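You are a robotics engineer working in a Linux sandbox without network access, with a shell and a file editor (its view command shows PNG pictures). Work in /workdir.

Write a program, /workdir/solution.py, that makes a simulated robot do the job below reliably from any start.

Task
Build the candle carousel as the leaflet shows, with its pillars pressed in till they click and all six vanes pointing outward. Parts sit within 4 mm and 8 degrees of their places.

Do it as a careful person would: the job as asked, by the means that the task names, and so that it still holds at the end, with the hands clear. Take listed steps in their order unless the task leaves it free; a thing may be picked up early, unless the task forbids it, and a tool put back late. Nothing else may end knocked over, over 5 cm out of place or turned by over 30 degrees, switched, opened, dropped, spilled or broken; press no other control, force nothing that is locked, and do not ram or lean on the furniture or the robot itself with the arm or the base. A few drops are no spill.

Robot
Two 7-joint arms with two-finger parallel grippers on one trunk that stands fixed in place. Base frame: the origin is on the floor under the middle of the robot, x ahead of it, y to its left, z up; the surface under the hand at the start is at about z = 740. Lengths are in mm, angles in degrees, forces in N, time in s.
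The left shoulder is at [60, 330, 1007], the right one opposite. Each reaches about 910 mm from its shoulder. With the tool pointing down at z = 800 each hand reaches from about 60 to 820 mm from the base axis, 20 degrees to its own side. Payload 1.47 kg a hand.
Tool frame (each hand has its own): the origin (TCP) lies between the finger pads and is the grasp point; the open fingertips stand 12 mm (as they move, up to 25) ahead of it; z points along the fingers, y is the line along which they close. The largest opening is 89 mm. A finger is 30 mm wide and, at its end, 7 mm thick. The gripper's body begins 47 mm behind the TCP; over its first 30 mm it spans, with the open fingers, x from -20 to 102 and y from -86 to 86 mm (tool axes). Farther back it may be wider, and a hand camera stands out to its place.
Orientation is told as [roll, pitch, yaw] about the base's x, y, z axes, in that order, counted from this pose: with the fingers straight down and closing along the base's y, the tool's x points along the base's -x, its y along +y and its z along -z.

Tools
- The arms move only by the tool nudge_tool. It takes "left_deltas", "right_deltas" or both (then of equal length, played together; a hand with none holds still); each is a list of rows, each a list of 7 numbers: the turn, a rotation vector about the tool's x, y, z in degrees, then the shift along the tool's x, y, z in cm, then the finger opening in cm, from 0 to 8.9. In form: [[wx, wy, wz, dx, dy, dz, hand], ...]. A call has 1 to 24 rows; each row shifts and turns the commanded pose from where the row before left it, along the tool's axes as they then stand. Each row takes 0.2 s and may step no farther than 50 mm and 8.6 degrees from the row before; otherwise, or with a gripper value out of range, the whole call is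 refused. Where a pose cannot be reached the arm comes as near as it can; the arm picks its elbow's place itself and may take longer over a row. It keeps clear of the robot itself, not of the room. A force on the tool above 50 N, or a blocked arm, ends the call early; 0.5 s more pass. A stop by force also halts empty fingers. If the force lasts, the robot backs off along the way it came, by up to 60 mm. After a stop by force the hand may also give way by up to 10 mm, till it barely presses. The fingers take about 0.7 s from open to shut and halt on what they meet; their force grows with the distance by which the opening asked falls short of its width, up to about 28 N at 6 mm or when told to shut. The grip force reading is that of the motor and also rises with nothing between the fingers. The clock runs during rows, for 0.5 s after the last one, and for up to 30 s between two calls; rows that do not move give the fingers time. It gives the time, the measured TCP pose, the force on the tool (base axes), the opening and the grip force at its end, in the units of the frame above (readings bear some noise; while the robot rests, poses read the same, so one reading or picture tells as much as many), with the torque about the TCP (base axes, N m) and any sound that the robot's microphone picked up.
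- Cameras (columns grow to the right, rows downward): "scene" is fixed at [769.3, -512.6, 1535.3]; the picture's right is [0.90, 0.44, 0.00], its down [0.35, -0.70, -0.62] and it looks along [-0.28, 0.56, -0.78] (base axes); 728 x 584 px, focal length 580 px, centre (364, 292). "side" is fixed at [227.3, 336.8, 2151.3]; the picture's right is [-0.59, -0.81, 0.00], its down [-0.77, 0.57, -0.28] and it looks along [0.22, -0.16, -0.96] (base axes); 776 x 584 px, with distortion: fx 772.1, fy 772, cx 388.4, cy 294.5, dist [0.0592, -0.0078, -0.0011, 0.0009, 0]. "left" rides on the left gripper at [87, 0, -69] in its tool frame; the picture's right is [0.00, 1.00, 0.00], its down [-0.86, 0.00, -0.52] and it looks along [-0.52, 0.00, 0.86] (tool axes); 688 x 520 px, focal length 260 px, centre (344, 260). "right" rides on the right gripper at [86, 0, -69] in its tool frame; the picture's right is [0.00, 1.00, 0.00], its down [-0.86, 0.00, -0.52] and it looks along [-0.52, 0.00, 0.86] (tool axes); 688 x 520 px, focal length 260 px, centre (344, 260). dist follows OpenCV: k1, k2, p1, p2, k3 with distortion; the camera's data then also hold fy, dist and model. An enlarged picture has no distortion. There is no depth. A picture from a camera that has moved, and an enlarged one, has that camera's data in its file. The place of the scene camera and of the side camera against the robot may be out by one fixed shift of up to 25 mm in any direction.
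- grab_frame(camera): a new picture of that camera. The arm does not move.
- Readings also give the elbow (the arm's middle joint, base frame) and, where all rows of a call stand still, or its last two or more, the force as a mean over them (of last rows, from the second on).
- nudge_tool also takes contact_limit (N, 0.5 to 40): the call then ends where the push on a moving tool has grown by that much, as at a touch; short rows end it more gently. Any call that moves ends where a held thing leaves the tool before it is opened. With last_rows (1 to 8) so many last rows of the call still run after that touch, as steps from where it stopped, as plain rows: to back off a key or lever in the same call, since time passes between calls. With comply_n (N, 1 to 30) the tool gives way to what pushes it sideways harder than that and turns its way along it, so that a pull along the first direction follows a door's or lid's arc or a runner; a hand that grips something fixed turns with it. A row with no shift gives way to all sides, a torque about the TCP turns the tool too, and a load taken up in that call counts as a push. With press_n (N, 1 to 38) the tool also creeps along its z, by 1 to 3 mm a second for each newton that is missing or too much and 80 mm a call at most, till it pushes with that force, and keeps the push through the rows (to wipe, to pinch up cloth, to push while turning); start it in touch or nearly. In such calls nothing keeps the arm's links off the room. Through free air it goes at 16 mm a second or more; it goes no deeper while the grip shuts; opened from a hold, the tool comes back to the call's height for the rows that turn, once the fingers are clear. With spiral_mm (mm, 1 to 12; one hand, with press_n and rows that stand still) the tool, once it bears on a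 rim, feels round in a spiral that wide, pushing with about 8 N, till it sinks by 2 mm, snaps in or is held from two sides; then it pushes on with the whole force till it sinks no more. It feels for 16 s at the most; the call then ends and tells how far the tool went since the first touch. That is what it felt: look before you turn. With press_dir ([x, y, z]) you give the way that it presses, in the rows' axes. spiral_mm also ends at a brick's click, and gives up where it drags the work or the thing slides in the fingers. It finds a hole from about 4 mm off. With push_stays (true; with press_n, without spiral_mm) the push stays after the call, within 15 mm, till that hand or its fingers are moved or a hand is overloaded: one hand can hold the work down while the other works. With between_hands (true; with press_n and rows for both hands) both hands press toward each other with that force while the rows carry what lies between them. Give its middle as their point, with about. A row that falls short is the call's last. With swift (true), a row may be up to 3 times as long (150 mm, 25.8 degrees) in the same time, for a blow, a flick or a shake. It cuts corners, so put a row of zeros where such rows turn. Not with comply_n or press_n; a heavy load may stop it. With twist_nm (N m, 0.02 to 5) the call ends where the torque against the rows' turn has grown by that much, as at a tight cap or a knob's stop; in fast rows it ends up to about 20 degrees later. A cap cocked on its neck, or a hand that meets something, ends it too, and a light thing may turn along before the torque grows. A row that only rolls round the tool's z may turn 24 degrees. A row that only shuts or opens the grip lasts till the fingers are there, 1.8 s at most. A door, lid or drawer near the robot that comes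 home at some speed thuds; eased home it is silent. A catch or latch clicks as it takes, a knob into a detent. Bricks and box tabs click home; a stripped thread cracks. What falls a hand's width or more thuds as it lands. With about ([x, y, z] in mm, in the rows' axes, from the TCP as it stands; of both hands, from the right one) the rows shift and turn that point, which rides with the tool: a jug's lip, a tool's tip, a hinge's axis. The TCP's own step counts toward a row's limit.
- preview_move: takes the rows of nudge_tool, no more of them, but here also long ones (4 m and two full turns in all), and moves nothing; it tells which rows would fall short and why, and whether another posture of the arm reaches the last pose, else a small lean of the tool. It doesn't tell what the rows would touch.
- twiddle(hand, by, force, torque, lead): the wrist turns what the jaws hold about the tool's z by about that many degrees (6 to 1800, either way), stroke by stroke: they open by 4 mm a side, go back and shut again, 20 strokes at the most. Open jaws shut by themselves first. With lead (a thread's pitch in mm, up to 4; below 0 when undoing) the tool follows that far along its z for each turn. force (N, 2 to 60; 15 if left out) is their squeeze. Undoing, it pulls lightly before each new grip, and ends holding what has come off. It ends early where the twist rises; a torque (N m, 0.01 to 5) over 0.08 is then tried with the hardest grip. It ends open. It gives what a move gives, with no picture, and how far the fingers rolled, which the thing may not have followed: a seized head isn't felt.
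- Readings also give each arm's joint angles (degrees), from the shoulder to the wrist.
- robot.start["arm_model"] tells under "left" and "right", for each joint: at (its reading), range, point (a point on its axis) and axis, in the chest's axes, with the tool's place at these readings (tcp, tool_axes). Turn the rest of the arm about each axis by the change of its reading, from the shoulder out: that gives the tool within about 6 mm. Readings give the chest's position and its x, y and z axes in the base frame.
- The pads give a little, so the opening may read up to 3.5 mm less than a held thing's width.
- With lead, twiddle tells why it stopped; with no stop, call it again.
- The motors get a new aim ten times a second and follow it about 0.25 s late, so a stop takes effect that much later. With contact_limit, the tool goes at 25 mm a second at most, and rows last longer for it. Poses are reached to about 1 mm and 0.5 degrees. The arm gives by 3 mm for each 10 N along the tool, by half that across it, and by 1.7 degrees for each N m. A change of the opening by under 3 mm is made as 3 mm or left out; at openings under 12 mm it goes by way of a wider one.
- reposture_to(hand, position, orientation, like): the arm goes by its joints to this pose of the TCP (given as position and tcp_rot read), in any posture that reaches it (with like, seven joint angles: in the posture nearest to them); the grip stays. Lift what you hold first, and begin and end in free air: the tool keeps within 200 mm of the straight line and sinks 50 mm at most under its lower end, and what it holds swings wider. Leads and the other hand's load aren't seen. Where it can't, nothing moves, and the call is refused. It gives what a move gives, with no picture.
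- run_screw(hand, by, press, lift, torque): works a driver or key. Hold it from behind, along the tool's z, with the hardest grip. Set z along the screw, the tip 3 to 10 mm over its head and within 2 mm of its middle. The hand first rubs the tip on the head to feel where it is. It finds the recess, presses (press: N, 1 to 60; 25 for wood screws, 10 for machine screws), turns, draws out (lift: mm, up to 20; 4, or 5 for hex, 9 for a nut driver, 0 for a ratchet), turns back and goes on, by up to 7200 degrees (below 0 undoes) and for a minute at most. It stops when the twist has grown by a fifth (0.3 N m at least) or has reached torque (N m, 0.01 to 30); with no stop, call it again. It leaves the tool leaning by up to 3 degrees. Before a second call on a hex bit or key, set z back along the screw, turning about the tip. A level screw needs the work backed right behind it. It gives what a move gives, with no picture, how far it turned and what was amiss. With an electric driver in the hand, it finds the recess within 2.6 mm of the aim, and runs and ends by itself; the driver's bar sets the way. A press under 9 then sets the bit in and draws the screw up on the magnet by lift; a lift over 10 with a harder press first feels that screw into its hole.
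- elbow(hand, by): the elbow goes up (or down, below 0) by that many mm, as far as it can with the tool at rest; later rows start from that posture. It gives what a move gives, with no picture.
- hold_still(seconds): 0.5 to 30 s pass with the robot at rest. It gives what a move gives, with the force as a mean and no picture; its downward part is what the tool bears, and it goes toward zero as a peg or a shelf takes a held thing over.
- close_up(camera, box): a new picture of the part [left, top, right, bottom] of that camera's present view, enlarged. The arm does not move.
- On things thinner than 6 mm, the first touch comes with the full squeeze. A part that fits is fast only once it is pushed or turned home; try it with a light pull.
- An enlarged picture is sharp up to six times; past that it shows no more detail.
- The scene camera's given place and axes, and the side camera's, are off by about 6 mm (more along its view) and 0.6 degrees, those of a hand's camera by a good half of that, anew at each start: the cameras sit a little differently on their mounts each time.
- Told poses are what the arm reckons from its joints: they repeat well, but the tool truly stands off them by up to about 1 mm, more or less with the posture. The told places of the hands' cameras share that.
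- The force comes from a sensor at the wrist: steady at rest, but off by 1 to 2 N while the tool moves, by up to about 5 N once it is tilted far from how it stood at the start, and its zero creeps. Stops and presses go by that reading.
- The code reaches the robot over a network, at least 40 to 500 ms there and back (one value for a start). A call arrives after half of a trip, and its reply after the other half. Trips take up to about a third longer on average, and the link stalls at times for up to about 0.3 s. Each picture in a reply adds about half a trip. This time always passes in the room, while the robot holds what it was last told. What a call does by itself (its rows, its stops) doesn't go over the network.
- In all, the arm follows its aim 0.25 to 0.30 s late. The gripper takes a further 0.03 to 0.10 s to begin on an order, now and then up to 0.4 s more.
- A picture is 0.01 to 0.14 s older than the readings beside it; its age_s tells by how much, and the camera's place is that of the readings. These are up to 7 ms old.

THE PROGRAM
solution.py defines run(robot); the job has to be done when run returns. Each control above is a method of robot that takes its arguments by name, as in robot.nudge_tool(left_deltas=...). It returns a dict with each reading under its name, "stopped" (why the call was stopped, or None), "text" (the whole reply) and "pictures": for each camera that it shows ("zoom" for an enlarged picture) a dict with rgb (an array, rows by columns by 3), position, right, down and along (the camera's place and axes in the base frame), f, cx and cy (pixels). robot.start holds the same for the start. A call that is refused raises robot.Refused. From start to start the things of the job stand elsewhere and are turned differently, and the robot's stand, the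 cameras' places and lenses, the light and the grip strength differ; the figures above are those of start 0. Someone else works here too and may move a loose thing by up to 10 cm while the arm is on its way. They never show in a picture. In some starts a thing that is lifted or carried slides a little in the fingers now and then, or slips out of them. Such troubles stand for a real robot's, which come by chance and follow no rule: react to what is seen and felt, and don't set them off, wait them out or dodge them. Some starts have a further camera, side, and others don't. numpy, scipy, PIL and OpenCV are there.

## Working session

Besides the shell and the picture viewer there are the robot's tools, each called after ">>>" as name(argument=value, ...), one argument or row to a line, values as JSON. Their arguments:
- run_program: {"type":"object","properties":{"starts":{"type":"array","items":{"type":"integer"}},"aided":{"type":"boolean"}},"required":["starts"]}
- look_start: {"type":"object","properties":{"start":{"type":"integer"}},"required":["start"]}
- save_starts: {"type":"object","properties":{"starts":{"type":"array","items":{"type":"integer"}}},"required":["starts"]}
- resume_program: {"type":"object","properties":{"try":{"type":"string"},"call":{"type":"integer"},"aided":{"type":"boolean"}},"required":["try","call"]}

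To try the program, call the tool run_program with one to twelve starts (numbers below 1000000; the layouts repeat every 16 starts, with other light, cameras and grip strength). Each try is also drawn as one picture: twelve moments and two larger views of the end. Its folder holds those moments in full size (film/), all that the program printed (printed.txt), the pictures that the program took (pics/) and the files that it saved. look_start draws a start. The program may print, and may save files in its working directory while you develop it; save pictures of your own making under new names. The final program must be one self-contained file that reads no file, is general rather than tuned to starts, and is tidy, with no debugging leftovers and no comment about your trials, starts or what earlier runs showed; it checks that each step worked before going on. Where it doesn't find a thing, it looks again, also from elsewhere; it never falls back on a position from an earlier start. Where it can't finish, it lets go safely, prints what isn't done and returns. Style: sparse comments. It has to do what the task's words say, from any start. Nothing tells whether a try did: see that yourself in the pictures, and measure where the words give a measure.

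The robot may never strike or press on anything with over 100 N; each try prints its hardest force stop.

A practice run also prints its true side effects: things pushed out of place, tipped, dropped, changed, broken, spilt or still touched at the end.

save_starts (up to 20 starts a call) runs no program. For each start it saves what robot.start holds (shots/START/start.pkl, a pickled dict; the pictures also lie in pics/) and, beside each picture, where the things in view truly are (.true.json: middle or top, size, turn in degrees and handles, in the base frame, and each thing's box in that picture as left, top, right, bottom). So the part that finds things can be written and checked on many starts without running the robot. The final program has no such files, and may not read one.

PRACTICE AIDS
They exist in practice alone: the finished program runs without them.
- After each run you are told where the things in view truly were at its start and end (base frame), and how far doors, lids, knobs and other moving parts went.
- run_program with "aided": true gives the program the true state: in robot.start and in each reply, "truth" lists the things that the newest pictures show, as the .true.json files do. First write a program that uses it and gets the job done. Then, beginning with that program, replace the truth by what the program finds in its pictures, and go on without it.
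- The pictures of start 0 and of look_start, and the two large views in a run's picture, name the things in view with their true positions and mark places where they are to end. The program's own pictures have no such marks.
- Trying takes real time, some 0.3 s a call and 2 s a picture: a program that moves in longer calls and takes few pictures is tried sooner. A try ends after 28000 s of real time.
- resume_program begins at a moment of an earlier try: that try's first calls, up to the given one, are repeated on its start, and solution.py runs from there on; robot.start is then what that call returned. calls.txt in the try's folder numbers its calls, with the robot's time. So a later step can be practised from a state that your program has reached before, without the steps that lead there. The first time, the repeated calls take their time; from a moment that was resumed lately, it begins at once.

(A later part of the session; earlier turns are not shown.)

```bash
cd /workdir && cat src/10_geom.py src/20_parts.py src/30_kin.py
```

```text
"""Builds the candle carousel in the leaflet's order with two arms and their hand cameras.

Lengths are in mm and angles in degrees. A pose is a 4 x 4 matrix in the robot's base frame.
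"""
from collections import namedtuple
from functools import cache

import cv2
import numpy as np
from scipy.optimize import least_squares
from scipy.spatial import ConvexHull
from scipy.spatial.transform import Rotation

X, Y, Z = np.eye(3)
DOWN = np.diag([-1.0, 1.0, -1.0])
norm = np.linalg.norm


class Setback(Exception):
    """A step did not work; the caller may look again and retry."""


class Missing(Setback):
    """A part is not where it was thought to be."""

    def __init__(self, part, why):
        super().__init__(why)
        self.part = part


# ---------------------------------------------------------------- geometry

def unit(v):
    v = np.asarray(v, float)
    return v / np.maximum(norm(v, axis=-1, keepdims=True), 1e-12)


def turn(axis, degrees):
    x, y, z = axis
    k = np.array([[0, -z, y], [z, 0, -x], [-y, x, 0.0]])
    a = np.radians(degrees)[..., None, None]
    return np.eye(3) + np.sin(a) * k + (1 - np.cos(a)) * (k @ k)


def spin(rotvec):
    return Rotation.from_rotvec(rotvec, degrees=True).as_matrix()


def rotvec(r):
    return Rotation.from_matrix(r).as_rotvec(degrees=True)


def pose(r=np.eye(3), p=(0, 0, 0)):
    r, p = np.asarray(r, float), np.asarray(p, float)
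    t = np.zeros(np.broadcast_shapes(r.shape[:-2], p.shape[:-1]) + (4, 4))
    t[..., :3, :3], t[..., :3, 3], t[..., 3, 3] = r, p, 1
    return t


def upright(p, yaw=0.0):
    return pose(turn(Z, yaw), p)


def inv(t):
    r = np.swapaxes(t[..., :3, :3], -1, -2)
    return pose(r, -(r @ t[..., :3, 3:])[..., 0])


def apply(t, points):
    points = np.asarray(points, float)
    if points.ndim == 1:
        return t[..., :3, :3] @ points + t[..., :3, 3]
    return points @ np.swapaxes(t[..., :3, :3], -1, -2) + t[..., None, :3, 3]


def shifted(t, by):
    return pose(p=by) @ t


def backed(t, by):
    return t @ pose(p=-np.multiply.outer(by, Z))


def polar(radius, degrees, z=0.0):
    a = np.radians(degrees)
    return np.stack(np.broadcast_arrays(radius * np.cos(a), radius * np.sin(a), z), -1)


def heading(v):
    return np.degrees(np.arctan2(v[..., 1], v[..., 0]))


def between(a, b):
    return np.degrees(np.arccos(np.clip(np.sum(unit(a) * unit(b), -1), -1, 1)))


def angle_about(axis, a, b):
    return np.degrees(np.arctan2(np.sum(np.cross(a, b) * axis, -1),
                                 np.sum(a * b, -1) - np.sum(a * axis, -1) * np.sum(b * axis, -1)))


def swing(a, b):
    """The least rotation that takes direction a to direction b."""
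    return spin(unit(np.cross(a, b) + 1e-9 * X) * between(a, b))


def wrapped(degrees, period=360.0):
    return (degrees + period / 2) % period - period / 2


def grid(*axes):
    return np.stack(np.meshgrid(*axes, indexing="ij"), -1).reshape(-1, len(axes)).astype(float)


def thinned(items, most):
    return items[np.linspace(0, len(items) - 1, min(most, len(items))).astype(int)]


def coordinates(t):
    """A tool pose as position, lean from straight down (two numbers) and turn about its own axis."""
    lean = swing(-Z, t[:3, 2])
    return np.r_[t[:3, 3], rotvec(lean)[:2], heading((lean.T @ t[:3, :3] @ DOWN)[:, 0])]


def tool_pose(c):
    c = np.asarray(c, float)
    return pose(spin(c[..., 3:] * (1, 1, 0)) @ turn(Z, c[..., 5]) @ DOWN, c[..., :3])


def through(points, step, degrees=8.0):
    """Tool poses in even steps along straight lines through the given coordinates."""
    way = [points[0][None]]
        d = b - a
        n = int(np.ceil(max(norm(d[:3]) / step, (norm(d[3:5]) + abs(d[5])) / degrees)))
        way.append(np.linspace(a, b, n + 1)[1:])
    return tool_pose(np.concatenate(way if sum(map(len, way)) > 1 else way * 2))


def apart(a, b):
    """The distance and the angle between two poses."""
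    cosine = (np.sum(a[..., :3, :3] * b[..., :3, :3], (-1, -2)) - 1) / 2
    return norm(a[..., :3, 3] - b[..., :3, 3], axis=-1), np.degrees(np.arccos(cosine.clip(-1, 1)))
# ---------------------------------------------------------------- the parts, as unions of convex pieces

RED, GREEN, BROWN, WOOD, PALE, WHITE, PAPER, TABLE, ANY = range(9)
TABLE_Z, BOARD_TOP, BASE_TOP, PILLAR_RING, CUP_RING = 740.0, 18.0, 20.0, 66.0, 88.0


class Piece:
    def __init__(self, vertices, colour=ANY):
        self.vertices, self.colour = np.asarray(vertices, float), colour
        self.hull = ConvexHull(self.vertices)
        self.planes = np.unique(self.hull.equations.round(4), axis=0)
        self.low, self.high = self.vertices.min(0), self.vertices.max(0)

    def outside(self, points):
        return (points @ self.planes[:, :3].T + self.planes[:, 3]).max(-1)

    def hides(self, eye, points):
        at_eye = self.planes[:, :3] @ eye + self.planes[:, 3]
        rate = (points - eye) @ self.planes[:, :3].T
        t = -at_eye / np.where(np.abs(rate) < 1e-9, 1e-9, rate)
        return np.where(rate < 0, t, 0).max(1) < np.where(rate >= 0, t, 1).min(1).clip(max=1)

    def edges(self, spacing):
        """Rows of point, tangent and the normals of the two faces that meet there."""
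        rows, normals = [], self.hull.equations[:, :3]
        for i, (face, others) in enumerate(zip(self.hull.simplices, self.hull.neighbors)):
            for k, j in enumerate(others):
                if i < j and normals[i] @ normals[j] < 0.9999:
                    a, b = self.vertices[np.delete(face, k)]
                    n = int(np.ceil(norm(b - a) / spacing))
                    rows += [[a + (b - a) * (s + 0.5) / n, unit(b - a), normals[i], normals[j]] for s in range(n)]
        return np.array(rows)

    def skin(self, spacing, rng):
        """Rows of point and normal, spread over the surface."""
        corners = self.vertices[self.hull.simplices]
        area = norm(np.cross(corners[:, 1] - corners[:, 0], corners[:, 2] - corners[:, 0]), axis=1) / 2
        faces = rng.choice(len(area), int(area.sum() / spacing ** 2) + 8, p=area / area.sum())
        points = np.einsum("nk,nkj->nj", rng.dirichlet(np.ones(3), len(faces)), corners[faces])
        return np.stack([points, self.hull.equations[faces, :3]], 1)


def lathe(profile, colour=ANY, at=(0, 0, 0), sides=32):
    return Piece(np.concatenate([polar(r, np.arange(sides) * 360 / sides, z) for r, z in profile]) + at, colour)


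def block(xs, ys, zs, colour=ANY):
    return Piece(grid(xs, ys, zs), colour)


def hole(centre, radius, square_at=None):
    """Edge rows for the dark mouth of a hole in a face that looks up."""
    if square_at is None:
        a = np.arange(0, 360, 20.0)
        points = polar(radius, a)
    else:
        a = np.repeat(np.arange(4) * 90.0, 4) + square_at
        points = polar(radius, a) + polar(radius, a + 90) * np.tile([-0.66, -0.22, 0.22, 0.66], 4)[:, None]
    up = np.tile(Z, (len(a), 1))
    return np.stack([points + centre, polar(1, a + 90), up, up], 1)


class Shape:
    """A part. Its z axis points up when it is in place; `order` is its symmetry about z (0: round).

    The first piece is the one to search for. `seats` are poses over a surface that it has besides lying on it.
    """

    def __init__(self, name, pieces, holes=(), order=0, spacing=1.5, seats=(), lies=20.0):
        self.name, self.pieces, self.order = name, pieces, order
        rng = np.random.default_rng(0)
        edges, skin, colours = [], [], []
        for piece in pieces:
            rest = [other for other in pieces if other is not piece]
            e, s = piece.edges(spacing), piece.skin(spacing, rng)
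            for other in rest:
                e = e[other.outside(e[:, 0]) > (0.05 if other.colour == piece.colour else -0.05) - (e[:, 1, 2] ** 2 > 0.5) * 0.04]
                s = s[other.outside(s[:, 0]) > 0.05]
            edges.append(e)
            skin.append(s)
            colours += [piece.colour] * len(s)
        self.edges = np.concatenate(edges + list(holes))
        self.mouth = np.arange(len(self.edges)) >= sum(map(len, edges))
        self.edge_colours = np.repeat([piece.colour for piece in pieces] + [ANY], [*map(len, edges), self.mouth.sum()])
        self.crease = self.mouth | (np.sum(self.edges[:, 2] * self.edges[:, 3], 1) < 0.8)
        mixed = rng.permutation(len(colours))
        mixed = mixed[np.array(colours)[mixed] != ANY]
        self.skin, self.colours = np.concatenate(skin)[mixed], np.array(colours)[mixed]
        self.area, self.holes = len(mixed) * spacing ** 2, np.array([rows[:, 0].mean(0) for rows in holes]).reshape(-1, 3)
        self.key = skin[0][:, 0].mean(0)
        self.corners = np.concatenate([piece.vertices for piece in pieces])
        self.middle = (self.corners.min(0) + self.corners.max(0)) / 2
        self.radius = norm(self.corners - self.middle, axis=1).max()
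        points = np.concatenate([self.corners, self.edges[~self.mouth, 0]])
        self.cloud = points[np.unique(points // 1.5, axis=0, return_index=True)[1]]
        _, first, self.cell = np.unique(self.cloud // 7, axis=0, return_index=True, return_inverse=True)
        self.sparse = self.cloud[first]
        self.lying = [rest for rest in self.stable_poses(np.concatenate(skin)[:, 0].mean(0)) if apply(rest, self.middle)[2] < lies]
        self.rests = np.array([*seats, *self.lying])

    def stable_poses(self, centre):
        hull, found = ConvexHull(self.corners), {}
        for face, plane in zip(hull.simplices, hull.equations):
            shares = np.linalg.solve((self.corners[face] - centre).T + 1e-9 * np.eye(3), plane[:3])
            if shares.min() > -0.12 * shares.sum():
                name = tuple(np.round(plane[:3] * 4)) if self.order == 1 else round(between(plane[:3], Z) / 8)
                found[name] = pose(swing(plane[:3], -Z), -plane[3] * Z)
        return list(found.values())


def blade():
    half = [(5.0, 5.0), (61.5, 19.6), (64.2, 19.8), (66.5, 18.7), (67.9, 16.6), (70.4, 6.0), (70.9, 0.0)]
    flat = [(x, side * y, z) for x, y in half for side in (-1, 1) for z in (-1, 1)]
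    return Piece(apply(BLADE, flat), PALE)


BLADE = pose(turn(X, 30.0), (0, 0, 11.5))
PILLAR_ANGLES, CUP_ANGLES = 45.0 + 90 * np.arange(4), 90.0 * np.arange(4)
TOADSTOOL_ANGLES, VANE_ANGLES = 120.0 * np.arange(3), 60.0 * np.arange(6)
SEATED = [np.eye(4)]

BASE = Shape("base", [lathe([(107, -BASE_TOP), (108, 1 - BASE_TOP), (108, -0.8), (107.2, 0)], WOOD, sides=48)]
             + [lathe(profile, ANY, at, 24) for at in polar(CUP_RING, CUP_ANGLES) for profile in ([(16, 0), (16, 2)], [(10.5, 2), (10.5, 16)])],
             [hole(at, 3.95) for at in polar(PILLAR_RING, PILLAR_ANGLES, -1)] + [hole(-Z, 3.0)], 4, 3.0, [pose(p=BASE_TOP * Z)], 0)
TURNTABLE = Shape("turntable", [lathe([(43, 0), (43, 11.5), (42.5, 12)], GREEN), lathe([(7, 12), (7, 61), (4, 66)], WOOD),
                                lathe([(2.5, 66), (2.5, 144.3), (1.8, 145)], sides=16), lathe([(1.8, -16), (2.5, -15.3), (2.5, 0)], sides=16)],
                  [hole(at, 3.9) for at in polar(29, TOADSTOOL_ANGLES, 11)], 3, seats=SEATED, lies=78)
TOADSTOOL = Shape("toadstool", [lathe([(12, 23.8), (12, 28.3), (9.8, 33.3), (5, 38.2)], RED), lathe([(7.5, 0), (5.6, 23.8)], WHITE),
                                lathe([(2.8, -8.7), (3.5, -8), (3.5, 0)], WOOD, sides=16)], spacing=1.0, seats=SEATED, lies=30)
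PILLAR = Shape("pillar", [lathe([(5.5, 18), (7.2, 42), (5.3, 87)], BROWN), lathe([(8, 0), (8, 14), (5.5, 18)], BROWN),
                          lathe([(5.3, 87), (8, 92), (8, 105)], BROWN), lathe([(3.6, 105), (3.6, 115.5), (2.2, 117)], WOOD, sides=16),
                          lathe([(2.8, -12), (3.6, -11), (3.6, 0)], WOOD, sides=16)], seats=SEATED)
PLATE = Shape("top plate", [Piece([turn(Z, a) @ (64, y, z) for a in CUP_ANGLES for y in (-46, 46) for z in (0, 8)], PALE),
                            lathe([(12, 8), (12, 22)], BROWN)],
              [hole(at, 4.3) for at in polar(PILLAR_RING, PILLAR_ANGLES, 8)] + [hole(22 * Z, 3.5)], 4, 2.0, [pose(p=8 * Z)])
CANDLE = Shape("candle", [lathe([(6.2, 0), (6.9, 1), (6.9, 67.5), (2, 74)], RED), lathe([(0.55, 74), (0.55, 79)], sides=8)],
               seats=[pose(p=-16 * Z)], lies=45)
HUB = Shape("hub", [lathe([(41, 0), (41, 11.5), (40.5, 12)], RED), lathe([(9, 12), (9, 29), (6, 33)], RED)],
            [hole(polar(30, a, 11), 3.8, a) for a in VANE_ANGLES], 6)
VANE = Shape("vane", [blade(), block((-5.9, 5.9), (-5.9, 5.9), (0, 19.9), PALE), block((-3.5, 3.5), (-3.5, 3.5), (-10.7, 0), PALE)],
             order=1, spacing=1.0, seats=SEATED + [pose(turn(X, flip), 1.5 * Z) @ inv(BLADE) for flip in (0, 180)])
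BOARD = Shape("board", [block((-140, 140), (-135, 135), (0, BOARD_TOP), WOOD)], (), 2, 4.0, SEATED, 0)
LEAFLET = Shape("leaflet", [Piece(grid((0, 304), (-215, 215), (-3, 0)) @ turn(Y, -60.0).T, PAPER)], (), 1, 6.0, SEATED, 0)

CLUTTER = Shape("things on a board", [block((-150, 150), (-150, 150), (0, 160), WOOD)], (), 2, 20.0, SEATED, 0)

# ---------------------------------------------------------------- the gripper and the arm's kinematics

def tip(opening):
    """How far the fingertips stand ahead of the TCP."""
    return np.sqrt(55 ** 2 - ((opening - 18) / 2) ** 2) - 30


def gripper_boxes(opening):
    """Boxes (x, y and z ranges) that cover the half of the gripper with y > 0; the first is the finger's pad."""
    h, t = opening / 2, tip(opening)
    return np.array([
        [-15.4, 15.4, h, h + 7.2, t - 40, t], [-12, 12, h + 1, h + 10, t - 40, t - 3],
        [-8.5, 8.5, h + 1, h + 13.5, t - 40, t - 6.5], [-14, 14, min(h + 2, 30), h + 19, -50, t - 36],
        [-7.5, 7.5, h + 10, h + 33, -50, t - 45], [-7.5, 7.5, h + 10, 55 + 0.75 * h, -70 - 0.4 * h, t - 54],
        [-25, 25, 0, 52, -62, -47], [-30, 30, 0, 52, -95, -62], [-38, 38, 0, 52, -190, -95],
        [-60, -30, 0, 20, -122, -79], [73, 111, 0, 15, -100, -62], [35, 85, 0, 6, -126, -85],
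    ]).reshape(-1, 3, 2)


def box_distance(boxes, points):
    """From points in the tool's frame to the nearest of the mirrored boxes; below 0 inside."""
    x, y, z = (np.float32(c) for c in (points[..., 0], np.abs(points[..., 1]), points[..., 2]))
    best = np.full(x.shape, 1e4, np.float32)
    for (x0, x1), (y0, y1), (z0, z1) in np.float32(boxes):
        dx, dz = np.maximum(x0 - x, x - x1), np.maximum(z0 - z, z - z1)
        dy = np.maximum(y0 - y, y - y1) if y0 else y - y1
        deep = np.maximum(np.maximum(dx, dy), dz)
        away = np.sqrt(np.maximum(dx, 0) ** 2 + np.maximum(dy, 0) ** 2 + np.maximum(dz, 0) ** 2)
        best = np.minimum(best, np.where(deep < 0, deep, away))
    return best


def gripper_points(opening, dense=False):
    """The corners of the boxes, or points all over them."""
    counts = [(9, 3, 11)] + [(5, 3, 9)] * 2 + [(4, 4, 4)] * 9 if dense else [(2, 2, 2)] * 12
    points = np.concatenate([grid(*(np.linspace(*span, k) for span, k in zip(box, n))) for box, n in zip(gripper_boxes(opening), counts)])
    return np.concatenate([points, points * (1, -1, 1)])


def two_turns(w1, w2, a, b, branch):
    """Angles such that turn(w1) @ turn(w2) @ a = b."""
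    c, n = w1 @ w2, np.cross(w1, w2)
    p, q = (c * (a @ w2) - b @ w1) / (c * c - 1), (c * (b @ w1) - a @ w2) / (c * c - 1)
    rest = (np.sum(a * a, -1) - p ** 2 - q ** 2 - 2 * p * q * c) / (n @ n)
    middle = p[..., None] * w1 + q[..., None] * w2 + branch * np.sqrt(np.maximum(rest, 0))[..., None] * n
    return angle_about(w1, middle, b), angle_about(w2, a, middle), rest >= 0


class Kinematics:
    """Closed-form postures of one arm, one for each angle of its last joint."""
    LAST = np.arange(-168.0, 169.0, 8.0)

    def __init__(self, model, chest, chest_axes):
        axes = np.array(chest_axes, float).T
        self.at = np.array(model["at"], float)
        self.low, self.high = np.array(model["range"], float).T
        self.points, self.axes = np.array(model["point"]) @ axes.T + chest, unit(np.array(model["axis"]) @ axes.T)
        self.tool = pose(spin(rotvec(axes @ np.array(model["tool_axes"]).T)), axes @ model["tcp"] + chest)
        self.shoulder = self.points[0]
        self.branch = min((1, -1), key=lambda b: norm(self.solve(self.tool, self.at[6], b)[0] - self.at[3:]))

    def solve(self, tool, last, branch):
        """Joints 4 to 7, the elbow, the wrist and the reach to spare."""
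        s, e, w = self.points[[0, 3, 5]]
        moved = tool @ inv(self.tool)
        hand = moved[..., :3, :3] @ turn(self.axes[6], self.at[6] - last)
        wrist = apply(moved, self.points[6]) + hand @ (w - self.points[6])
        upper, fore, span = norm(s - e), norm(w - e), norm(wrist - s, axis=-1)
        now = angle_about(self.axes[3], s - e, w - e)
        t4 = np.sign(now) * np.degrees(np.arccos(((upper ** 2 + fore ** 2 - span ** 2) / (2 * upper * fore)).clip(-1, 1))) - now
        r4 = turn(self.axes[3], t4)
        t5, t6, found = two_turns(self.axes[4], self.axes[5], ((s - wrist)[..., None, :] @ hand)[..., 0, :], (s - e) @ r4 + e - w, branch)
        r3 = hand @ np.swapaxes(r4 @ turn(self.axes[4], t5) @ turn(self.axes[5], t6), -1, -2)
        middle = (self.low + self.high)[3:] / 2
        q = wrapped(np.stack([t4, t5, t6, last - self.at[6] + 0 * t4], -1) + self.at[3:] - middle) + middle
        return q, r3 @ (e - s) + s, wrist, np.where(found, upper + fore - span, -100)

    def swivel(self, elbow, wrist):
        return np.abs(angle_about(unit(wrist - self.shoulder), Z, elbow - self.shoulder))

    def best(self, tools, least=6.0):
        """The easiest posture for each pose: its strain (inf if there is none), joints 4 to 7, elbow and wrist."""
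        q, elbow, wrist, spare = self.solve(tools[:, None], self.LAST, self.branch)
        swivel, room = self.swivel(elbow, wrist), np.minimum(q - self.low[3:], self.high[3:] - q).min(-1)
        strain = (swivel / 20) ** 2 + (np.maximum(0, 50 - spare) / 22) ** 2 + (np.maximum(0, 35 - room) / 15) ** 2
        strain = np.where((spare > least) & (room > 10) & (swivel < 35), strain + np.clip((30 - q[..., 2]) / 25, 0, 2), np.inf)
        return [a[np.arange(len(tools)), strain.argmin(-1)] for a in (strain, q, elbow, wrist)]

    def natural(self, tool):
        _, q, _, wrist = self.best(tool[None])
        return np.r_[-heading(wrist[0] - self.shoulder), 0, 0, q[0]]

    def forward(self, q):
        """The tool's pose, and a point and the direction of each joint's axis."""
        t, points, axes = np.eye(4) + np.zeros(q.shape[:-1] + (1, 1)), [], []
        for i, (point, axis) in enumerate(zip(self.points, self.axes)):
            points.append(apply(t, point))
            axes.append(t[..., :3, :3] @ axis)
            r = turn(axis, q[..., i] - self.at[i])
            t = t @ pose(r, point - r @ point)
        return t @ self.tool, np.stack(points, -2), np.stack(axes, -2)

    def track(self, ways, joints):
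        """The joints along ways of equal length, moved as little as can be, and how far the tool strays."""
        q, passed, stray = np.tile(joints, (len(ways), 1)), [], np.zeros(len(ways))
        for goal in np.swapaxes(ways, 0, 1):
            for _ in range(2):
                tool, points, axes = self.forward(q)
                rates = np.concatenate([np.cross(axes, tool[:, None, :3, 3] - points) / 300, axes], -1)
                error = np.c_[(goal - tool)[:, :3, 3] / 300, np.cross(tool[:, :3, :3], goal[:, :3, :3], axis=1).sum(-1) / 2]
                ease = np.radians(0.25 * (np.maximum(0, 30 - q + self.low) - np.maximum(0, 30 + q - self.high)))
                wanted = error - np.einsum("njk,nj->nk", rates, ease)
                step = rates @ np.linalg.solve(np.swapaxes(rates, 1, 2) @ rates + 1e-4 * np.eye(6), wanted[..., None])
                q = np.clip(q + np.degrees(step[..., 0] + ease).clip(-40, 40), self.low, self.high)
            passed.append(q)
            stray = np.maximum(stray, 300 * norm(error, axis=1))
        return np.stack(passed, 1), stray
```

```bash
cd /workdir && cat src/40_world.py src/50_arm.py
```

```text
# ---------------------------------------------------------------- what stands where

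def paint(image, points, value):
    cv2.fillConvexPoly(image, cv2.convexHull(np.rint(points).clip(-20000, 20000).astype(np.int32)), value)


class Thing:
    def __init__(self, shape, at):
        self.shape, self.pose = shape, at
        self.parent, self.seat, self.hand, self.quality = None, None, None, 0.0

    @property
    def middle(self):
        return apply(self.pose, self.shape.middle)


class World:
    """The table, the wall along its left edge and the things that have been found."""
    FAR = 25.0

    def __init__(self):
        self.things, self.table = [], TABLE_Z
        self.low, self.high = np.array([200.0, -750.0]), np.array([1200.0, 600.0])

    def all(self, *shapes):
        return [t for t in self.things if t.shape in shapes]

    def standing(self, *without):
        return [t for t in self.things if not t.hand and t not in without]

    def family(self, root):
        """A thing and all that is seated on it."""
        return [root] + [member for child in self.things if child.parent is root for member in self.family(child)]

    def arrange(self, root):
        for thing in self.family(root)[1:]:
            thing.pose = thing.parent.pose @ thing.seat

    def relief(self):
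        """A function that gives the height of the table, board, base or plate under points."""
        corner, heights = np.array([0, -1000]), np.full((2000, 1400), self.table, np.float32)
        for slab in self.all(BOARD, BASE) + [plate for plate in self.all(PLATE) if not plate.hand]:
            points = apply(slab.pose, slab.shape.pieces[0].vertices)
            paint(heights, points[:, :2] - corner, float(points[:, 2].max()))
        return lambda points: heights[tuple(np.moveaxis(np.rint(points[..., :2] - corner).clip(0, (1399, 1999)).astype(int), -1, 0)[::-1])]

    def from_wall(self, points):
        return self.high[1] + 10 - points[..., 1]

    def distance(self, points, things, far=FAR):
        """From each point to the nearest surface, never overrated."""
        flat = points.reshape(-1, 3)
        best = np.minimum(np.minimum(flat[:, 2] - self.table, self.from_wall(flat)), far)
        for thing in things:
            near = np.flatnonzero(np.sum((flat - thing.middle) ** 2, 1) < (thing.shape.radius + far) ** 2)
            local = apply(inv(thing.pose), flat[near])
            for piece in thing.shape.pieces if len(near) else ():
                rough = norm(np.maximum(np.maximum(piece.low - local, local - piece.high), 0), axis=1)
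                close = rough < best[near]
                exact = piece.outside(local[close])
                best[near[close]] = np.minimum(best[near[close]], np.where(exact > 0, np.maximum(exact, rough[close]), exact))
        return best.reshape(points.shape[:-1])

    def gaps(self, tools, opening, things, far=FAR):
        """The least gap between the gripper and anything else, for each tool pose."""
        boxes, back = gripper_boxes(opening), inv(tools)
        gap = self.distance(apply(tools, gripper_points(opening)), things, far).min(1)
        for thing in things:
            shape, local = thing.shape, back @ thing.pose
            near = np.flatnonzero(box_distance(boxes, apply(local, shape.middle)) - shape.radius < gap)
            if len(near):
                rough = box_distance(boxes, apply(local[near], shape.sparse))
                gap[near] = np.minimum(gap[near], rough.min(1))
                i, j = np.nonzero((rough < np.minimum(gap[near], 8)[:, None] + 8)[:, shape.cell])
                points = np.einsum("nij,nj->ni", local[near[i], :3, :3], shape.cloud[j]) + local[near[i], :3, 3]
                np.minimum.at(gap, near[i], box_distance(boxes, points))
        return gap


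# ---------------------------------------------------------------- moving an arm

class Arm:
    def __init__(self, robot, side, world):
        self.robot, self.side, self.world = robot, side, world
        self.kin = Kinematics(robot.start["arm_model"][side], robot.start["chest position"], robot.start["chest axes"])
        self.lens, self.tint = np.eye(4), None
        self.other, self.held, self.grasp, self.hold = None, None, None, None
        self.read(robot.start)
        self.opening = min(self.width, 88.0)
        self.home = tool_pose([400, 350, 1110, 0, -8, 60] if side == "left" else [400, -400, 1110, 0, -8, -60])

    def read(self, reply):
        self.tool = pose(Rotation.from_euler("xyz", reply[self.side + "_tcp_rot"], degrees=True).as_matrix() @ DOWN,
                         reply[self.side + "_position"])
        self.width, self.joints = reply[self.side + "_grip_width"], np.array(reply[self.side + "_joint angles"])
        self.force = np.array(reply[self.side + "_force"])
        if self.held:
            self.held.pose = self.tool @ self.hold
        return reply

    def rows(self, way):
        steps = inv(way[:-1]) @ way[1:]
        return np.c_[rotvec(steps[:, :3, :3]), steps[:, :3, 3] / 10, np.full(len(steps), self.opening / 10)].tolist()

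    def nudge(self, rows, **options):
        for i in range(0, len(rows), 24):
            reply = self.read(self.robot.nudge_tool(**{self.side + "_deltas": rows[i:i + 24]}, **options))
            self.check_grip(reply)
            if reply["stopped"]:
                break
        return reply

    def check_grip(self, reply):
        if self.held and self.opening == 0 and ("left the tool" in (reply["stopped"] or "") or self.width < 0.4 * self.grasp.width):
            lost, self.held.hand, self.held = self.held, None, None
            raise Missing(lost, "the %s slipped out of the fingers" % lost.shape.name)

    def settle(self):
        self.check_grip(self.read(self.robot.hold_still(seconds=0.5)))

    def fingers(self, opening):
        self.opening = float(np.clip(opening, 0, 88))
        return self.nudge(self.rows(np.array([self.tool] * 2)))

    def glide(self, *goals, step=30.0, **options):
        """Straight lines from where the tool is, with a step for each; the reply says whether a touch ended them."""
        rows, a = [], coordinates(self.tool)
        for goal, size in zip(goals, np.broadcast_to(step, len(goals))):
            b = coordinates(goal)
            b[5] = a[5] + wrapped(b[5] - a[5])
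            rows, a = rows + self.rows(through([a, b], size, min(8.0, 1.5 * size))), b
        return self.nudge(rows, **options)

    def balls(self, tools):
        """The centres of a row of balls from the fingers to the elbow."""
        _, _, elbow, wrist = self.kin.best(tools)
        return np.stack([backed(tools, d)[:, :3, 3] for d in (5, 110, 215, 275)] + [wrist + (elbow - wrist) * s for s in (0, 0.3, 0.6, 1)], 1)

    def link_gaps(self, tools, things, other, hands_meet=False):
        """The least gap of wrist and forearm from the things, and of the arm from the other, whose tool is at `other`."""
        mine, theirs = self.balls(tools), self.other.balls(other[None])[0]
        radii = np.array([-200 if hands_meet else 40] + [75] * 7)
        gap = (self.world.distance(mine[:, 2:-1], things, 130) - (48, 52, 65, 65, 65)).min(1)
        return np.minimum(gap, (norm(mine[:, :, None] - theirs, axis=-1) - radii - radii[:, None]).min((1, 2)))

    def margins(self, way):
        world, things = self.world, self.world.standing()
        gap = np.minimum(world.gaps(way, self.opening or self.width, things), self.link_gaps(way, things, self.other.tool))
        if self.held:
            gap = np.minimum(gap, world.distance(apply(way @ self.hold, self.held.shape.sparse), things).min(1))
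        return gap

    def ways(self, start, goal, joints):
        """The ways that the arm can follow, as lists of coordinates, the short, low and easy ones first."""
        a, options, costs = coordinates(start), [], []
        for extra in (0, 360, -360):
            b = coordinates(goal)
            b[5] = a[5] + wrapped(b[5] - a[5]) + extra
            for lift, s, upright_turn in grid((-1, 0, 30, 65, 105, 150, 200), (0, 0.3), (0, 1)) if abs(b[5] - a[5]) < 380 else ():
                via = np.array([a + (b - a) * s, b + (a - b) * s])
                if lift >= 0:
                    via[:, 2] = max(a[2], b[2]) + lift
                if upright_turn:
                    via[:, 3:] = (*a[3:5] * 0.3, a[5]), (*b[3:5] * 0.3, b[5])
                if lift >= 0 or s == 0:
                    options.append([a, *via, b])
                    costs.append(abs(b[5] - a[5]) + 0.5 * lift - s + upright_turn * (2 + norm(a[3:5]) + norm(b[3:5])))
        n = 12 + int(apart(start, goal)[0] / 25)
        even = [thinned(np.repeat(through(points, 20, 4), 8, axis=0), n + 16) for points in options]
        q, stray = self.kin.track(np.array(even), joints)
        points = self.kin.forward(q[:, -1])[1]
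        room = np.minimum(q - self.kin.low, self.kin.high - q).min(-1)
        costs += 4 * np.maximum(0, self.kin.swivel(points[:, 3], points[:, 5]) - 25) + 6 * np.maximum(0, 20 - room[:, -1])
        costs += 3 * np.maximum(0, np.abs(q[:, -1, 4]) - 80)
        return [options[i] for i in np.argsort(costs) if stray[i] < 25 and room[i].min() > min(3, room[i, 0] - 1)]

    def free(self, points, margin):
        """Whether the way keeps the margin, which it may give up near its two ends."""
        way = through(points, 14.0, 5.0)
        gap = self.margins(way)
        gone = np.r_[0, np.cumsum(np.add(*apart(way[:-1], way[1:])))]
        return np.all(gap >= np.minimum(margin, np.minimum(gap[0] + 0.1 * gone, gap[-1] + 0.1 * (gone[-1] - gone)) - 1.5))

    def route(self, goal):
        options, refused = self.ways(self.tool, goal, self.joints), []
        for margin in (20, 10):
            for i, points in enumerate(options):
                if len(refused) < 6 and i not in refused and self.free(points, margin):
                    way = through(points, 36.0 if self.held else 46.0)
                    if not any("fall short" in key for key in self.robot.preview_move(**{self.side + "_deltas": self.rows(thinned(way, 25))})):
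                        return way
                    refused.append(i)
        return None

    def raise_elbow(self):
        points = self.kin.forward(self.joints)[1]
        strain, _, elbow, _ = self.kin.best(self.tool[None])
        if np.isfinite(strain[0]) and self.kin.swivel(points[3], points[5]) > 14 and elbow[0, 2] > points[3, 2] + 3:
            self.check_grip(self.read(self.robot.elbow(hand=self.side, by=float(elbow[0, 2] - points[3, 2] + 3))))

    def follow(self, way):
        """Plays the way, with a pause to raise the elbow wherever it would swing out to the wall."""
        rows = self.rows(way)
        while rows:
            elbows = self.kin.forward(self.kin.track(way[None, -len(rows):], self.joints)[0][0])[1][:, 3]
            close = self.world.from_wall(elbows) < 140
            n = max(2, close.argmax()) if close.any() else 24
            stopped, rows = self.nudge(rows[:n])["stopped"], rows[n:]
            if stopped:
                raise Setback("the %s hand was stopped: %s" % (self.side, stopped))
            if close.any():
                self.raise_elbow()

    def unwind(self, yaw):
        """Goes by the joints to the natural posture, high over this hand's side of the table."""
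        place, here = np.array([max(self.world.low[0] + 70, 430), 170 * np.sign(self.home[1, 3]), 1060]), coordinates(self.tool)
        for lean, extra in grid((0, 1), (0, 60, -60)):
            way = self.route(tool_pose(np.r_[place, here[3:5] * lean, here[5] + extra]))
            if way is not None:
                self.follow(way)
                break
        for extra in (0, 45, -45, 90, -90, 180) if self.tool[2, 3] > 1000 else ():
            goal = tool_pose(np.r_[place, 0, 0, yaw + extra])
            if self.kin.best(goal[None])[0][0] < 1.5:
                try:
                    return self.check_grip(self.read(self.robot.reposture_to(
                        hand=self.side, position=place.tolist(), like=self.kin.natural(goal).tolist(),
                        orientation=Rotation.from_matrix(goal[:3, :3] @ DOWN).as_euler("xyz", degrees=True).tolist())))
                except self.robot.Refused:
                    continue

    def travel(self, goal):
        self.raise_elbow()
        twisted = abs(self.joints[4]) > 110 and self.joints[5] < 0 and not self.held
        way = None if twisted else self.route(goal)
        if way is None:
            debug("unwind", self.side, self.joints.round(), coordinates(self.tool).round(), coordinates(goal).round())
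            self.unwind(coordinates(goal)[5])
            way = self.route(goal)
        if way is None:
            raise Setback("no free way for the %s hand" % self.side)
        self.follow(way)
        if max(apart(self.tool, goal)) > 4:
            raise Setback("the %s hand fell short" % self.side)

    def park(self):
        if max(apart(self.tool, self.home)) > 12:
            self.travel(self.home)
```

```bash
cd /workdir && cat src/60_picture.py src/70_fit.py
```

```text
# ---------------------------------------------------------------- pictures

class Picture:
    def __init__(self, shot, arm):
        self.arm, self.tool = arm, arm.tool
        self.rgb, self.f, self.centre = np.asarray(shot["rgb"]), shot["f"], np.array([shot["cx"], shot["cy"]]) - 0.5
        self.told = pose(spin(rotvec(np.array([shot["right"], shot["down"], shot["along"]]).T)), shot["position"])
        self.size = np.array(self.rgb.shape[1::-1])
        self.blurs, self.maps = {}, None
        self.gripper = [Piece(apply(hand.tool, grid(*box) * (1, side, 1))) for hand in (arm, arm.other) if apart(hand.tool, arm.tool)[0] < 250
                        for box in gripper_boxes(hand.width + 0.5)[:9] for side in (1, -1)]

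    @property
    def fingers(self):
        return self.cover([(np.eye(4), piece) for piece in self.gripper])

    @property
    def camera(self):
        return self.told @ self.arm.lens

    def project(self, points, camera=None):
        camera = self.camera if camera is None else camera
        local = (points - camera[:3, 3]) @ camera[:3, :3]
        return local[..., :2] * (self.f / np.maximum(local[..., 2:], 1.0)) + self.centre

    def ground(self, height):
        """For each pixel, where its ray meets the level plane."""
        rays = np.insert((grid(*map(np.arange, self.size)) - self.centre) / self.f, 2, 1, axis=1) @ self.camera[:3, :3].T
        points = self.camera[:2, 3] + rays[:, :2] * (height - self.camera[2, 3]) / np.minimum(rays[:, 2:], -1e-6)
        return np.swapaxes(points.reshape(*self.size, 2), 0, 1)

    def blurred(self, level):
        if level not in self.blurs:
            self.blurs[level] = cv2.GaussianBlur(self.rgb.astype(np.float32), (0, 0), 0.8 * 2 ** level)
        return self.blurs[level]

    def tones(self, level=0):
        """The logarithms of red over green, of blue over green and of green."""
        r, g, b = np.moveaxis(np.log(self.blurred(level) + 4), 2, 0)
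        return np.stack([r - g, b - g, g], 2)

    def likeness(self, colours=None, uv=None):
        """How much pixels look like each of the colours, judged against the table's."""
        if self.maps is None:
            r, b, light = np.moveaxis(self.tones() - self.arm.tint, 2, 0)
            hue, lit = np.degrees(np.arctan2(-b, r)), ramp(light, -1.3, -1.0)
            wood = ramp(r, 0.07, 0.13) * ramp(r, 0.6, 0.5) * ramp(hue, 6, 12) * lit
            self.maps = np.float32([
                ramp(r, 0.42, 0.6) * ramp(hue, 14, 8), ramp(-r - b, 0.08, 0.17) * ramp(r, 0, -0.05),
                ramp(r, 0.22, 0.28) * ramp(r, 0.58, 0.48) * ramp(hue, 20, 14) * ramp(light, 0.02, -0.13), wood, wood,
                ramp(r, 0.06, 0.11) * ramp(r, 0.5, 0.36) * ramp(hue, 20, 12) * lit, ramp(r + b, 0.05, 0.1) * (1 - wood) * ramp(light, -0.15, 0.05),
                ramp(np.hypot(r, b), 0.085, 0.05) * lit, np.ones_like(r)])
        if colours is None:
            return self.maps
        uv = np.rint(uv).clip(0, self.size - 1).astype(int)
        return self.maps[colours, uv[..., 1], uv[..., 0]]

    def cover(self, pieces):
        """The pixels that the pieces, given as pose and piece, would cover."""
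        mask = np.zeros(self.rgb.shape[:2], np.uint8)
        for at, piece in pieces:
            points = apply(at, piece.vertices)
            ahead = (points - self.camera[:3, 3]) @ self.camera[:3, 2] > 5
            if ahead.sum() > 2:
                paint(mask, self.project(points[ahead]), 1)
        return mask

    def sees(self, points, things):
        """Which points lie in the picture with neither the gripper nor one of the things before them."""
        eye, uv = self.camera[:3, 3], self.project(points)
        seen = np.all((uv > 3) & (uv < self.size - 4), 1) & ((points - eye) @ self.camera[:3, 2] > 20)
        points = points + 0.4 * unit(eye - points)
        for piece in self.gripper:
            seen[seen] = ~piece.hides(eye, points[seen])
        for thing in things:
            near = seen & (norm(np.cross(unit(points - eye), thing.middle - eye), axis=1) < thing.shape.radius)
            if near.any():
                back = inv(thing.pose)
                local_eye, local = apply(back, eye), apply(back, points[near])
                seen[near] = ~np.any([piece.hides(local_eye, local) for piece in thing.shape.pieces], 0)
        return seen


def ramp(value, zero, one):
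    return np.clip((value - zero) / (one - zero), 0, 1)


def sample(image, uv):
    return cv2.remap(image, np.float32(uv[..., 0]), np.float32(uv[..., 1]), cv2.INTER_LINEAR, borderMode=cv2.BORDER_REPLICATE)


def table_tones(picture):
    """The tones of the table: the greenest large patch in front of the robot."""
    points = grid(np.arange(430, 850, 6), np.arange(-450, 450, 6), [TABLE_Z])
    tones = sample(picture.tones(1), picture.project(points[picture.sees(points, [])])[None])[0]
    tones = tones[tones[:, 2] > np.median(tones[:, 2]) - 0.6]
    found = np.median(tones[tones[:, 0] <= np.percentile(tones[:, 0], 25)], 0)
    for _ in range(3):
        found = np.median(tones[norm(tones[:, :2] - found[:2], axis=1) < 0.045], 0)
    return found


class Camera:
    """Takes pictures with one hand's camera and finds places to look from."""
    AIM = np.array([-0.34, 0, 0.94])
    ATTITUDES = tool_pose([[0, 0, 0, *polar(lean, a)[:2], yaw] for lean in (0, 15, 30, 45)
                           for a in range(0, 360, 45 if lean else 360) for yaw in range(0, 360, 20)])[:, :3, :3]

    def __init__(self, arm):
        self.arm, self.wide = arm, None

    def whole(self):
        self.arm.settle()
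        self.wide = Picture(self.arm.robot.grab_frame(camera=self.arm.side)["pictures"][self.arm.side], self.arm)
        self.mount = inv(self.arm.tool) @ self.wide.told
        if self.arm.tint is None:
            self.arm.tint = table_tones(self.wide)
        return self.wide

    def snap(self, points, border=10.0):
        """An enlarged picture that takes in the points and a border round them."""
        arm, size = self.arm, self.wide.size
        arm.settle()
        around = (np.reshape(points, (-1, 1, 3)) + border * np.r_[np.eye(3), -np.eye(3)]).reshape(-1, 3)
        seen = self.wide.project(around, arm.tool @ self.mount @ arm.lens).clip(0, size)
        half = size / 2 * np.clip((np.ptp(seen, axis=0) / size).max(), 1 / 6, 1)
        centre = np.clip((seen.min(0) + seen.max(0)) / 2, half, size - half)
        box = np.r_[centre - half, centre + half].round().astype(int).tolist()
        return Picture(arm.robot.close_up(camera=arm.side, box=box)["pictures"]["zoom"], arm)

    def go_to_view(self, point, distance, before=(), varied=False):
        """Moves to where the point is in view, from another side than in the pictures before."""
        arm, r = self.arm, self.ATTITUDES
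        sight = r @ self.AIM
        tools = pose(r, point - distance * sight - r @ self.mount[:3, 3])
        cost = arm.kin.best(tools)[0] + (np.maximum(between(sight, -Z) - 28, 0) / 10) ** 2 + apart(tools, arm.tool)[1] / 60
        for picture in before:
            cost += 8 * np.exp(-(between(sight, point - picture.told[:3, 3]) / 24) ** 2)
            if varied:
                cost += 6 * np.exp(-(apart(tools, picture.tool)[1] / 65) ** 2) + 5 * np.exp(-(between(r[:, :, 2], picture.tool[:3, 2]) / 28) ** 2)
        order = np.argsort(cost)[:min(80, np.isfinite(cost).sum())]
        for tool in tools[order][arm.margins(tools[order]) > 20][:3] if len(order) else ():
            try:
                return arm.travel(tool)
            except Missing:
                raise
            except Setback:
                continue
        raise Setback("no place to look from")


# ---------------------------------------------------------------- fitting shapes to the edges in pictures

def outline(thing, picture, others, most=260):
    """The visible edge points of a thing: their rows in its shape, and which of them lie on its silhouette."""
    shape = thing.shape
    view = unit(apply(inv(thing.pose), picture.camera[:3, 3]) - shape.edges[:, 0])
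    one, two = np.sum(shape.edges[:, 2] * view, 1), np.sum(shape.edges[:, 3] * view, 1)
    rim = one * two < 0
    rows = np.flatnonzero((rim | shape.crease & (np.minimum(one, two) > 0.12)) & (np.abs(np.sum(shape.edges[:, 1] * view, 1)) < 0.95))
    rows = np.r_[thinned(rows[~shape.mouth[rows]], most), rows[shape.mouth[rows]]]
    rows = rows[picture.sees(apply(thing.pose, shape.edges[rows, 0] + np.outer(shape.mouth[rows], Z)), [thing] + others)]
    return rows, rim[rows]


class Matches:
    """For each outline point, the likeliest edge across it within about `reach` mm."""
    STEPS = np.arange(-12, 13)

    def __init__(self, thing, picture, rows, rim, reach):
        edges, r, eye = thing.shape.edges[rows], thing.pose[:3, :3], picture.camera[:3, 3]
        self.picture, self.rim, self.mouth, self.local = picture, rim, thing.shape.mouth[rows], edges[:, 0]
        self.points, tangent = apply(thing.pose, edges[:, 0]), edges[:, 1] @ r.T
        self.normals = unit(np.cross(tangent, self.points - eye))
        outward = np.where(self.mouth[:, None], np.cross(edges[:, 1], Z), edges[:, 2] + edges[:, 3]) @ r.T
        self.normals *= np.sign(np.sum(self.normals * outward, 1) + 1e-9)[:, None]
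        uv = picture.project(self.points)
        along = unit(picture.project(self.points + 0.1 * tangent) - uv)
        self.across = along[:, ::-1] * (1, -1)
        scale = np.sum((picture.project(self.points + 0.1 * self.normals) - uv) * self.across, 1) * 10
        self.across *= np.sign(scale)[:, None]
        self.pixel = 1 / np.abs(scale)
        width = np.maximum(reach / self.pixel, 1.3)
        step = np.maximum(width / 5, 0.6)
        line = uv[:, None] + self.across[:, None] * (self.STEPS * step[:, None])[..., None]
        level = int(np.clip(np.log2(np.median(step)) + 0.5, 0, 3))
        values = np.mean([sample(picture.blurred(level), line + along[:, None] * s * 2 ** level) for s in (-1.2, 0, 1.2)], 0)
        slope = norm(values[:, 2:] - values[:, :-2], axis=2) / (values[:, 1:-1].mean(2) + 25) / (2 * step[:, None]) * 2 ** level
        middle = slope[:, 1:-1]
        worth = np.where((middle >= slope[:, :-2]) & (middle > slope[:, 2:]), middle ** 2 / (middle ** 2 + 0.045 ** 2), 0)
        inward = line[:, 2:-2] - self.across[:, None] * 2.5 * 1.5 ** level
        worth *= np.where(rim[:, None], 0.25 + 0.75 * picture.likeness(thing.shape.edge_colours[rows][:, None], inward), 0.6)
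        grey = values.max(2)
        worth *= np.where(self.mouth[:, None], 1.7 * np.clip(2.5 - 2.5 * grey[:, :-4] / (grey[:, 4:] + 1), 0, 1), 1)
        i, k = np.arange(len(rows)), (worth * np.exp(-0.5 * (self.STEPS[2:-2] * (step / width)[:, None]) ** 2)).argmax(1)
        low, top, high = slope[i, k], slope[i, k + 1], slope[i, k + 2]
        shift = (self.STEPS[k + 2] + np.clip(0.5 * (low - high) / np.minimum(low - 2 * top + high, -1e-9), -1, 1)) * step
        self.uv, self.error, self.worth = uv + self.across * shift[:, None], shift * self.pixel, worth[i, k]
        self.weight = self.worth / (1 + (shift / (0.6 * width)) ** 2) ** 2 * np.where(self.mouth, 2, 1)


def fit(things, pictures, world, shift, tilt, reach=2.0, frame=None):
    """Moves the things as one to suit the pictures and returns the share of their outline that was found.

    `shift` and `tilt` are the expected errors along and about the axes of `frame`.
    """
    frame = pose(p=things[0].middle) if frame is None else frame
    starts, x = [thing.pose for thing in things], np.zeros(6)
    prior = np.diag(1 / np.r_[np.broadcast_to(shift, 3), np.radians(np.broadcast_to(tilt, 3))] ** 2)
    reaches = [max(reach * 0.72 ** i, 0.35) for i in range(int(np.log(reach / 0.35) / 0.33) + 4)]
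    for i, near in enumerate(reaches):
        if i % 2 == 0:
            seen = [(t, p, *outline(t, p, [o for o in world.things if o is not t])) for t in things for p in pictures]
        found = [Matches(*entry, near) for entry in seen if len(entry[2]) > 5]
        normal, pull = prior.copy(), -prior @ x
        for m in found:
            rates = np.c_[m.normals @ frame[:3, :3], np.cross(m.points - frame[:3, 3] - frame[:3, :3] @ x[:3], m.normals) @ frame[:3, :3]]
            weight = m.weight * 30 / max(len(rates), 80) / (0.15 ** 2 + (0.5 * m.pixel) ** 2 + (0.15 * near) ** 2)
            normal += (rates.T * weight) @ rates
            pull += (rates.T * weight) @ m.error
        x += np.linalg.solve(normal, pull)
        for thing, start in zip(things, starts):
            thing.pose = frame @ pose(spin(np.degrees(x[3:])), x[:3]) @ inv(frame) @ start
    hits = [(np.minimum(m.worth / 0.5, 1) * np.exp(-0.5 * (m.error / np.hypot(0.45, 0.9 * m.pixel)) ** 2))[m.rim | m.mouth] for m in found]
    return sum(h.sum() for h in hits) / max(sum(map(len, hits)), 25)


def refit(things, pictures, world, shift, tilt, frame=None, good=0.7, tries=8):
    """Like fit, but starts anew from poses farther off while the outline is not found well."""
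    frame = pose(p=things[0].middle) if frame is None else frame
    starts, best, rng = [thing.pose for thing in things], (-1, None), np.random.default_rng(2)
    for i in range(tries + 1):
        wide = min(i, 1) * 2.0
        jump = frame @ pose(spin(rng.normal(size=3) * tilt * wide), rng.normal(size=3) * shift * wide) @ inv(frame)
        for thing, start in zip(things, starts):
            thing.pose = jump @ start
        quality = fit(things, pictures, world, np.multiply(shift, 1 + wide), np.multiply(tilt, 1 + wide), 2.0 + wide, frame) - 0.02 * wide
        if quality > best[0]:
            best = quality, [thing.pose for thing in things]
        if quality > good:
            break
    for thing, at in zip(things, best[1]):
        thing.pose = at
    return best[0]


def register(picture, anchors, world):
    """Corrects the place from which a picture was taken by things whose poses are known."""
    poses = [thing.pose for thing in anchors]
    if fit(anchors, [picture], world, 0.8, 0.3, 3.0, picture.camera) > 0.4:
        picture.told = poses[0] @ inv(anchors[0].pose) @ picture.told
    for thing, at in zip(anchors, poses):
        thing.pose = at


def align_holes(thing, pictures, world, shift=0.0):
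    """Turns a thing about its own axis, and shifts it in its plane, till its holes lie on black spots."""
    shape, steps = thing.shape, np.arange(-shift, shift + 0.1, 1.5)
    holes = np.array([at for at in shape.holes if all(norm((at - t.seat[:3, 3])[:2]) > 2 for t in world.things if t.parent is thing)])
    if not len(holes):
        return
    half = 180 / shape.order if len(holes) == len(shape.holes) else 180
    moves = grid(steps, steps, [0], np.arange(-half, half, 1.0))
    poses, dark = thing.pose @ upright(moves[:, :3], moves[:, 3]), 0
    for picture in pictures:
        grey, blur = np.log(picture.blurred(0).max(2) + 4), 1.2 * picture.f / norm(thing.middle - picture.camera[:3, 3])
        before = [(t.pose, piece) for t in world.things if t.middle[2] > thing.middle[2] + 10 and t.parent is not thing for piece in t.shape.pieces]
        face = np.median(sample(grey, picture.project(apply(poses[::7], holes))))
        spots = ramp(face - grey, 0.35, 0.9) * (1 - (picture.cover(before) | picture.fingers))
        dark = dark + sample(cv2.GaussianBlur(np.float32(spots), (0, 0), blur), picture.project(apply(poses, holes)).reshape(len(steps) ** 2, -1, 2)).reshape(len(poses), -1).sum(1)
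    if dark.max() > 0.4:
        thing.pose = poses[np.argmax(dark * (1 - 0.2 * np.abs(moves[:, 3]) / 180))]


def calibrate(base, pictures, world):
    """Finds how the hand cameras truly sit, and with them the base's place, from views of the base."""
    arms = list({picture.arm: None for picture in pictures})
    for reach in (3.0, 1.0):
        found = []
        for picture in pictures:
            copy, others = Thing(BASE, base.pose), World()
            align_holes(copy, [picture], others, 18 * (reach > 1))
            if fit([copy], [picture], others, (reach, reach, 6), (0.7, 0.7, 2), reach) > 0.45:
                if found:
                    copy.pose = copy.pose @ upright(np.zeros(3), -90 * np.round(angle_about(Z, first, copy.pose[:3, 0]) / 90))
                else:
                    first = copy.pose[:3, 0]
                found.append(Matches(copy, picture, *outline(copy, picture, []), 0.4))

        def lens(x, arm):
            own = x[4 + 6 * arms.index(arm):][:6]
            return pose(spin(own[3:]), own[:3])

        def errors(x):
            rows = [(x[2:3] - TABLE_Z - BASE_TOP) / 2, x[4:] / np.tile([4, 4, 4, 0.4, 0.4, 0.4], len(arms))]
            for m in found:
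                uv = m.picture.project(apply(upright(x[:3], x[3]), m.local), m.picture.told @ lens(x, m.picture.arm))
                rows.append(np.sum((uv - m.uv) * m.across, 1) * m.pixel * np.sqrt(m.weight) * (np.abs(m.local[:, 2] + 1) < 1.5) * 2)
            return np.concatenate(rows)

        if any(sum(m.picture.arm is arm for m in found) < 3 for arm in arms):
            raise Setback("too few good views of the base")
        x = least_squares(errors, np.r_[base.pose[:3, 3], heading(first), np.zeros(6 * len(arms))], loss="soft_l1").x
        base.pose = upright(x[:3], x[3])
        for arm in arms:
            arm.lens = lens(x, arm)
    return x, errors(x)[13:].std() / 2
```

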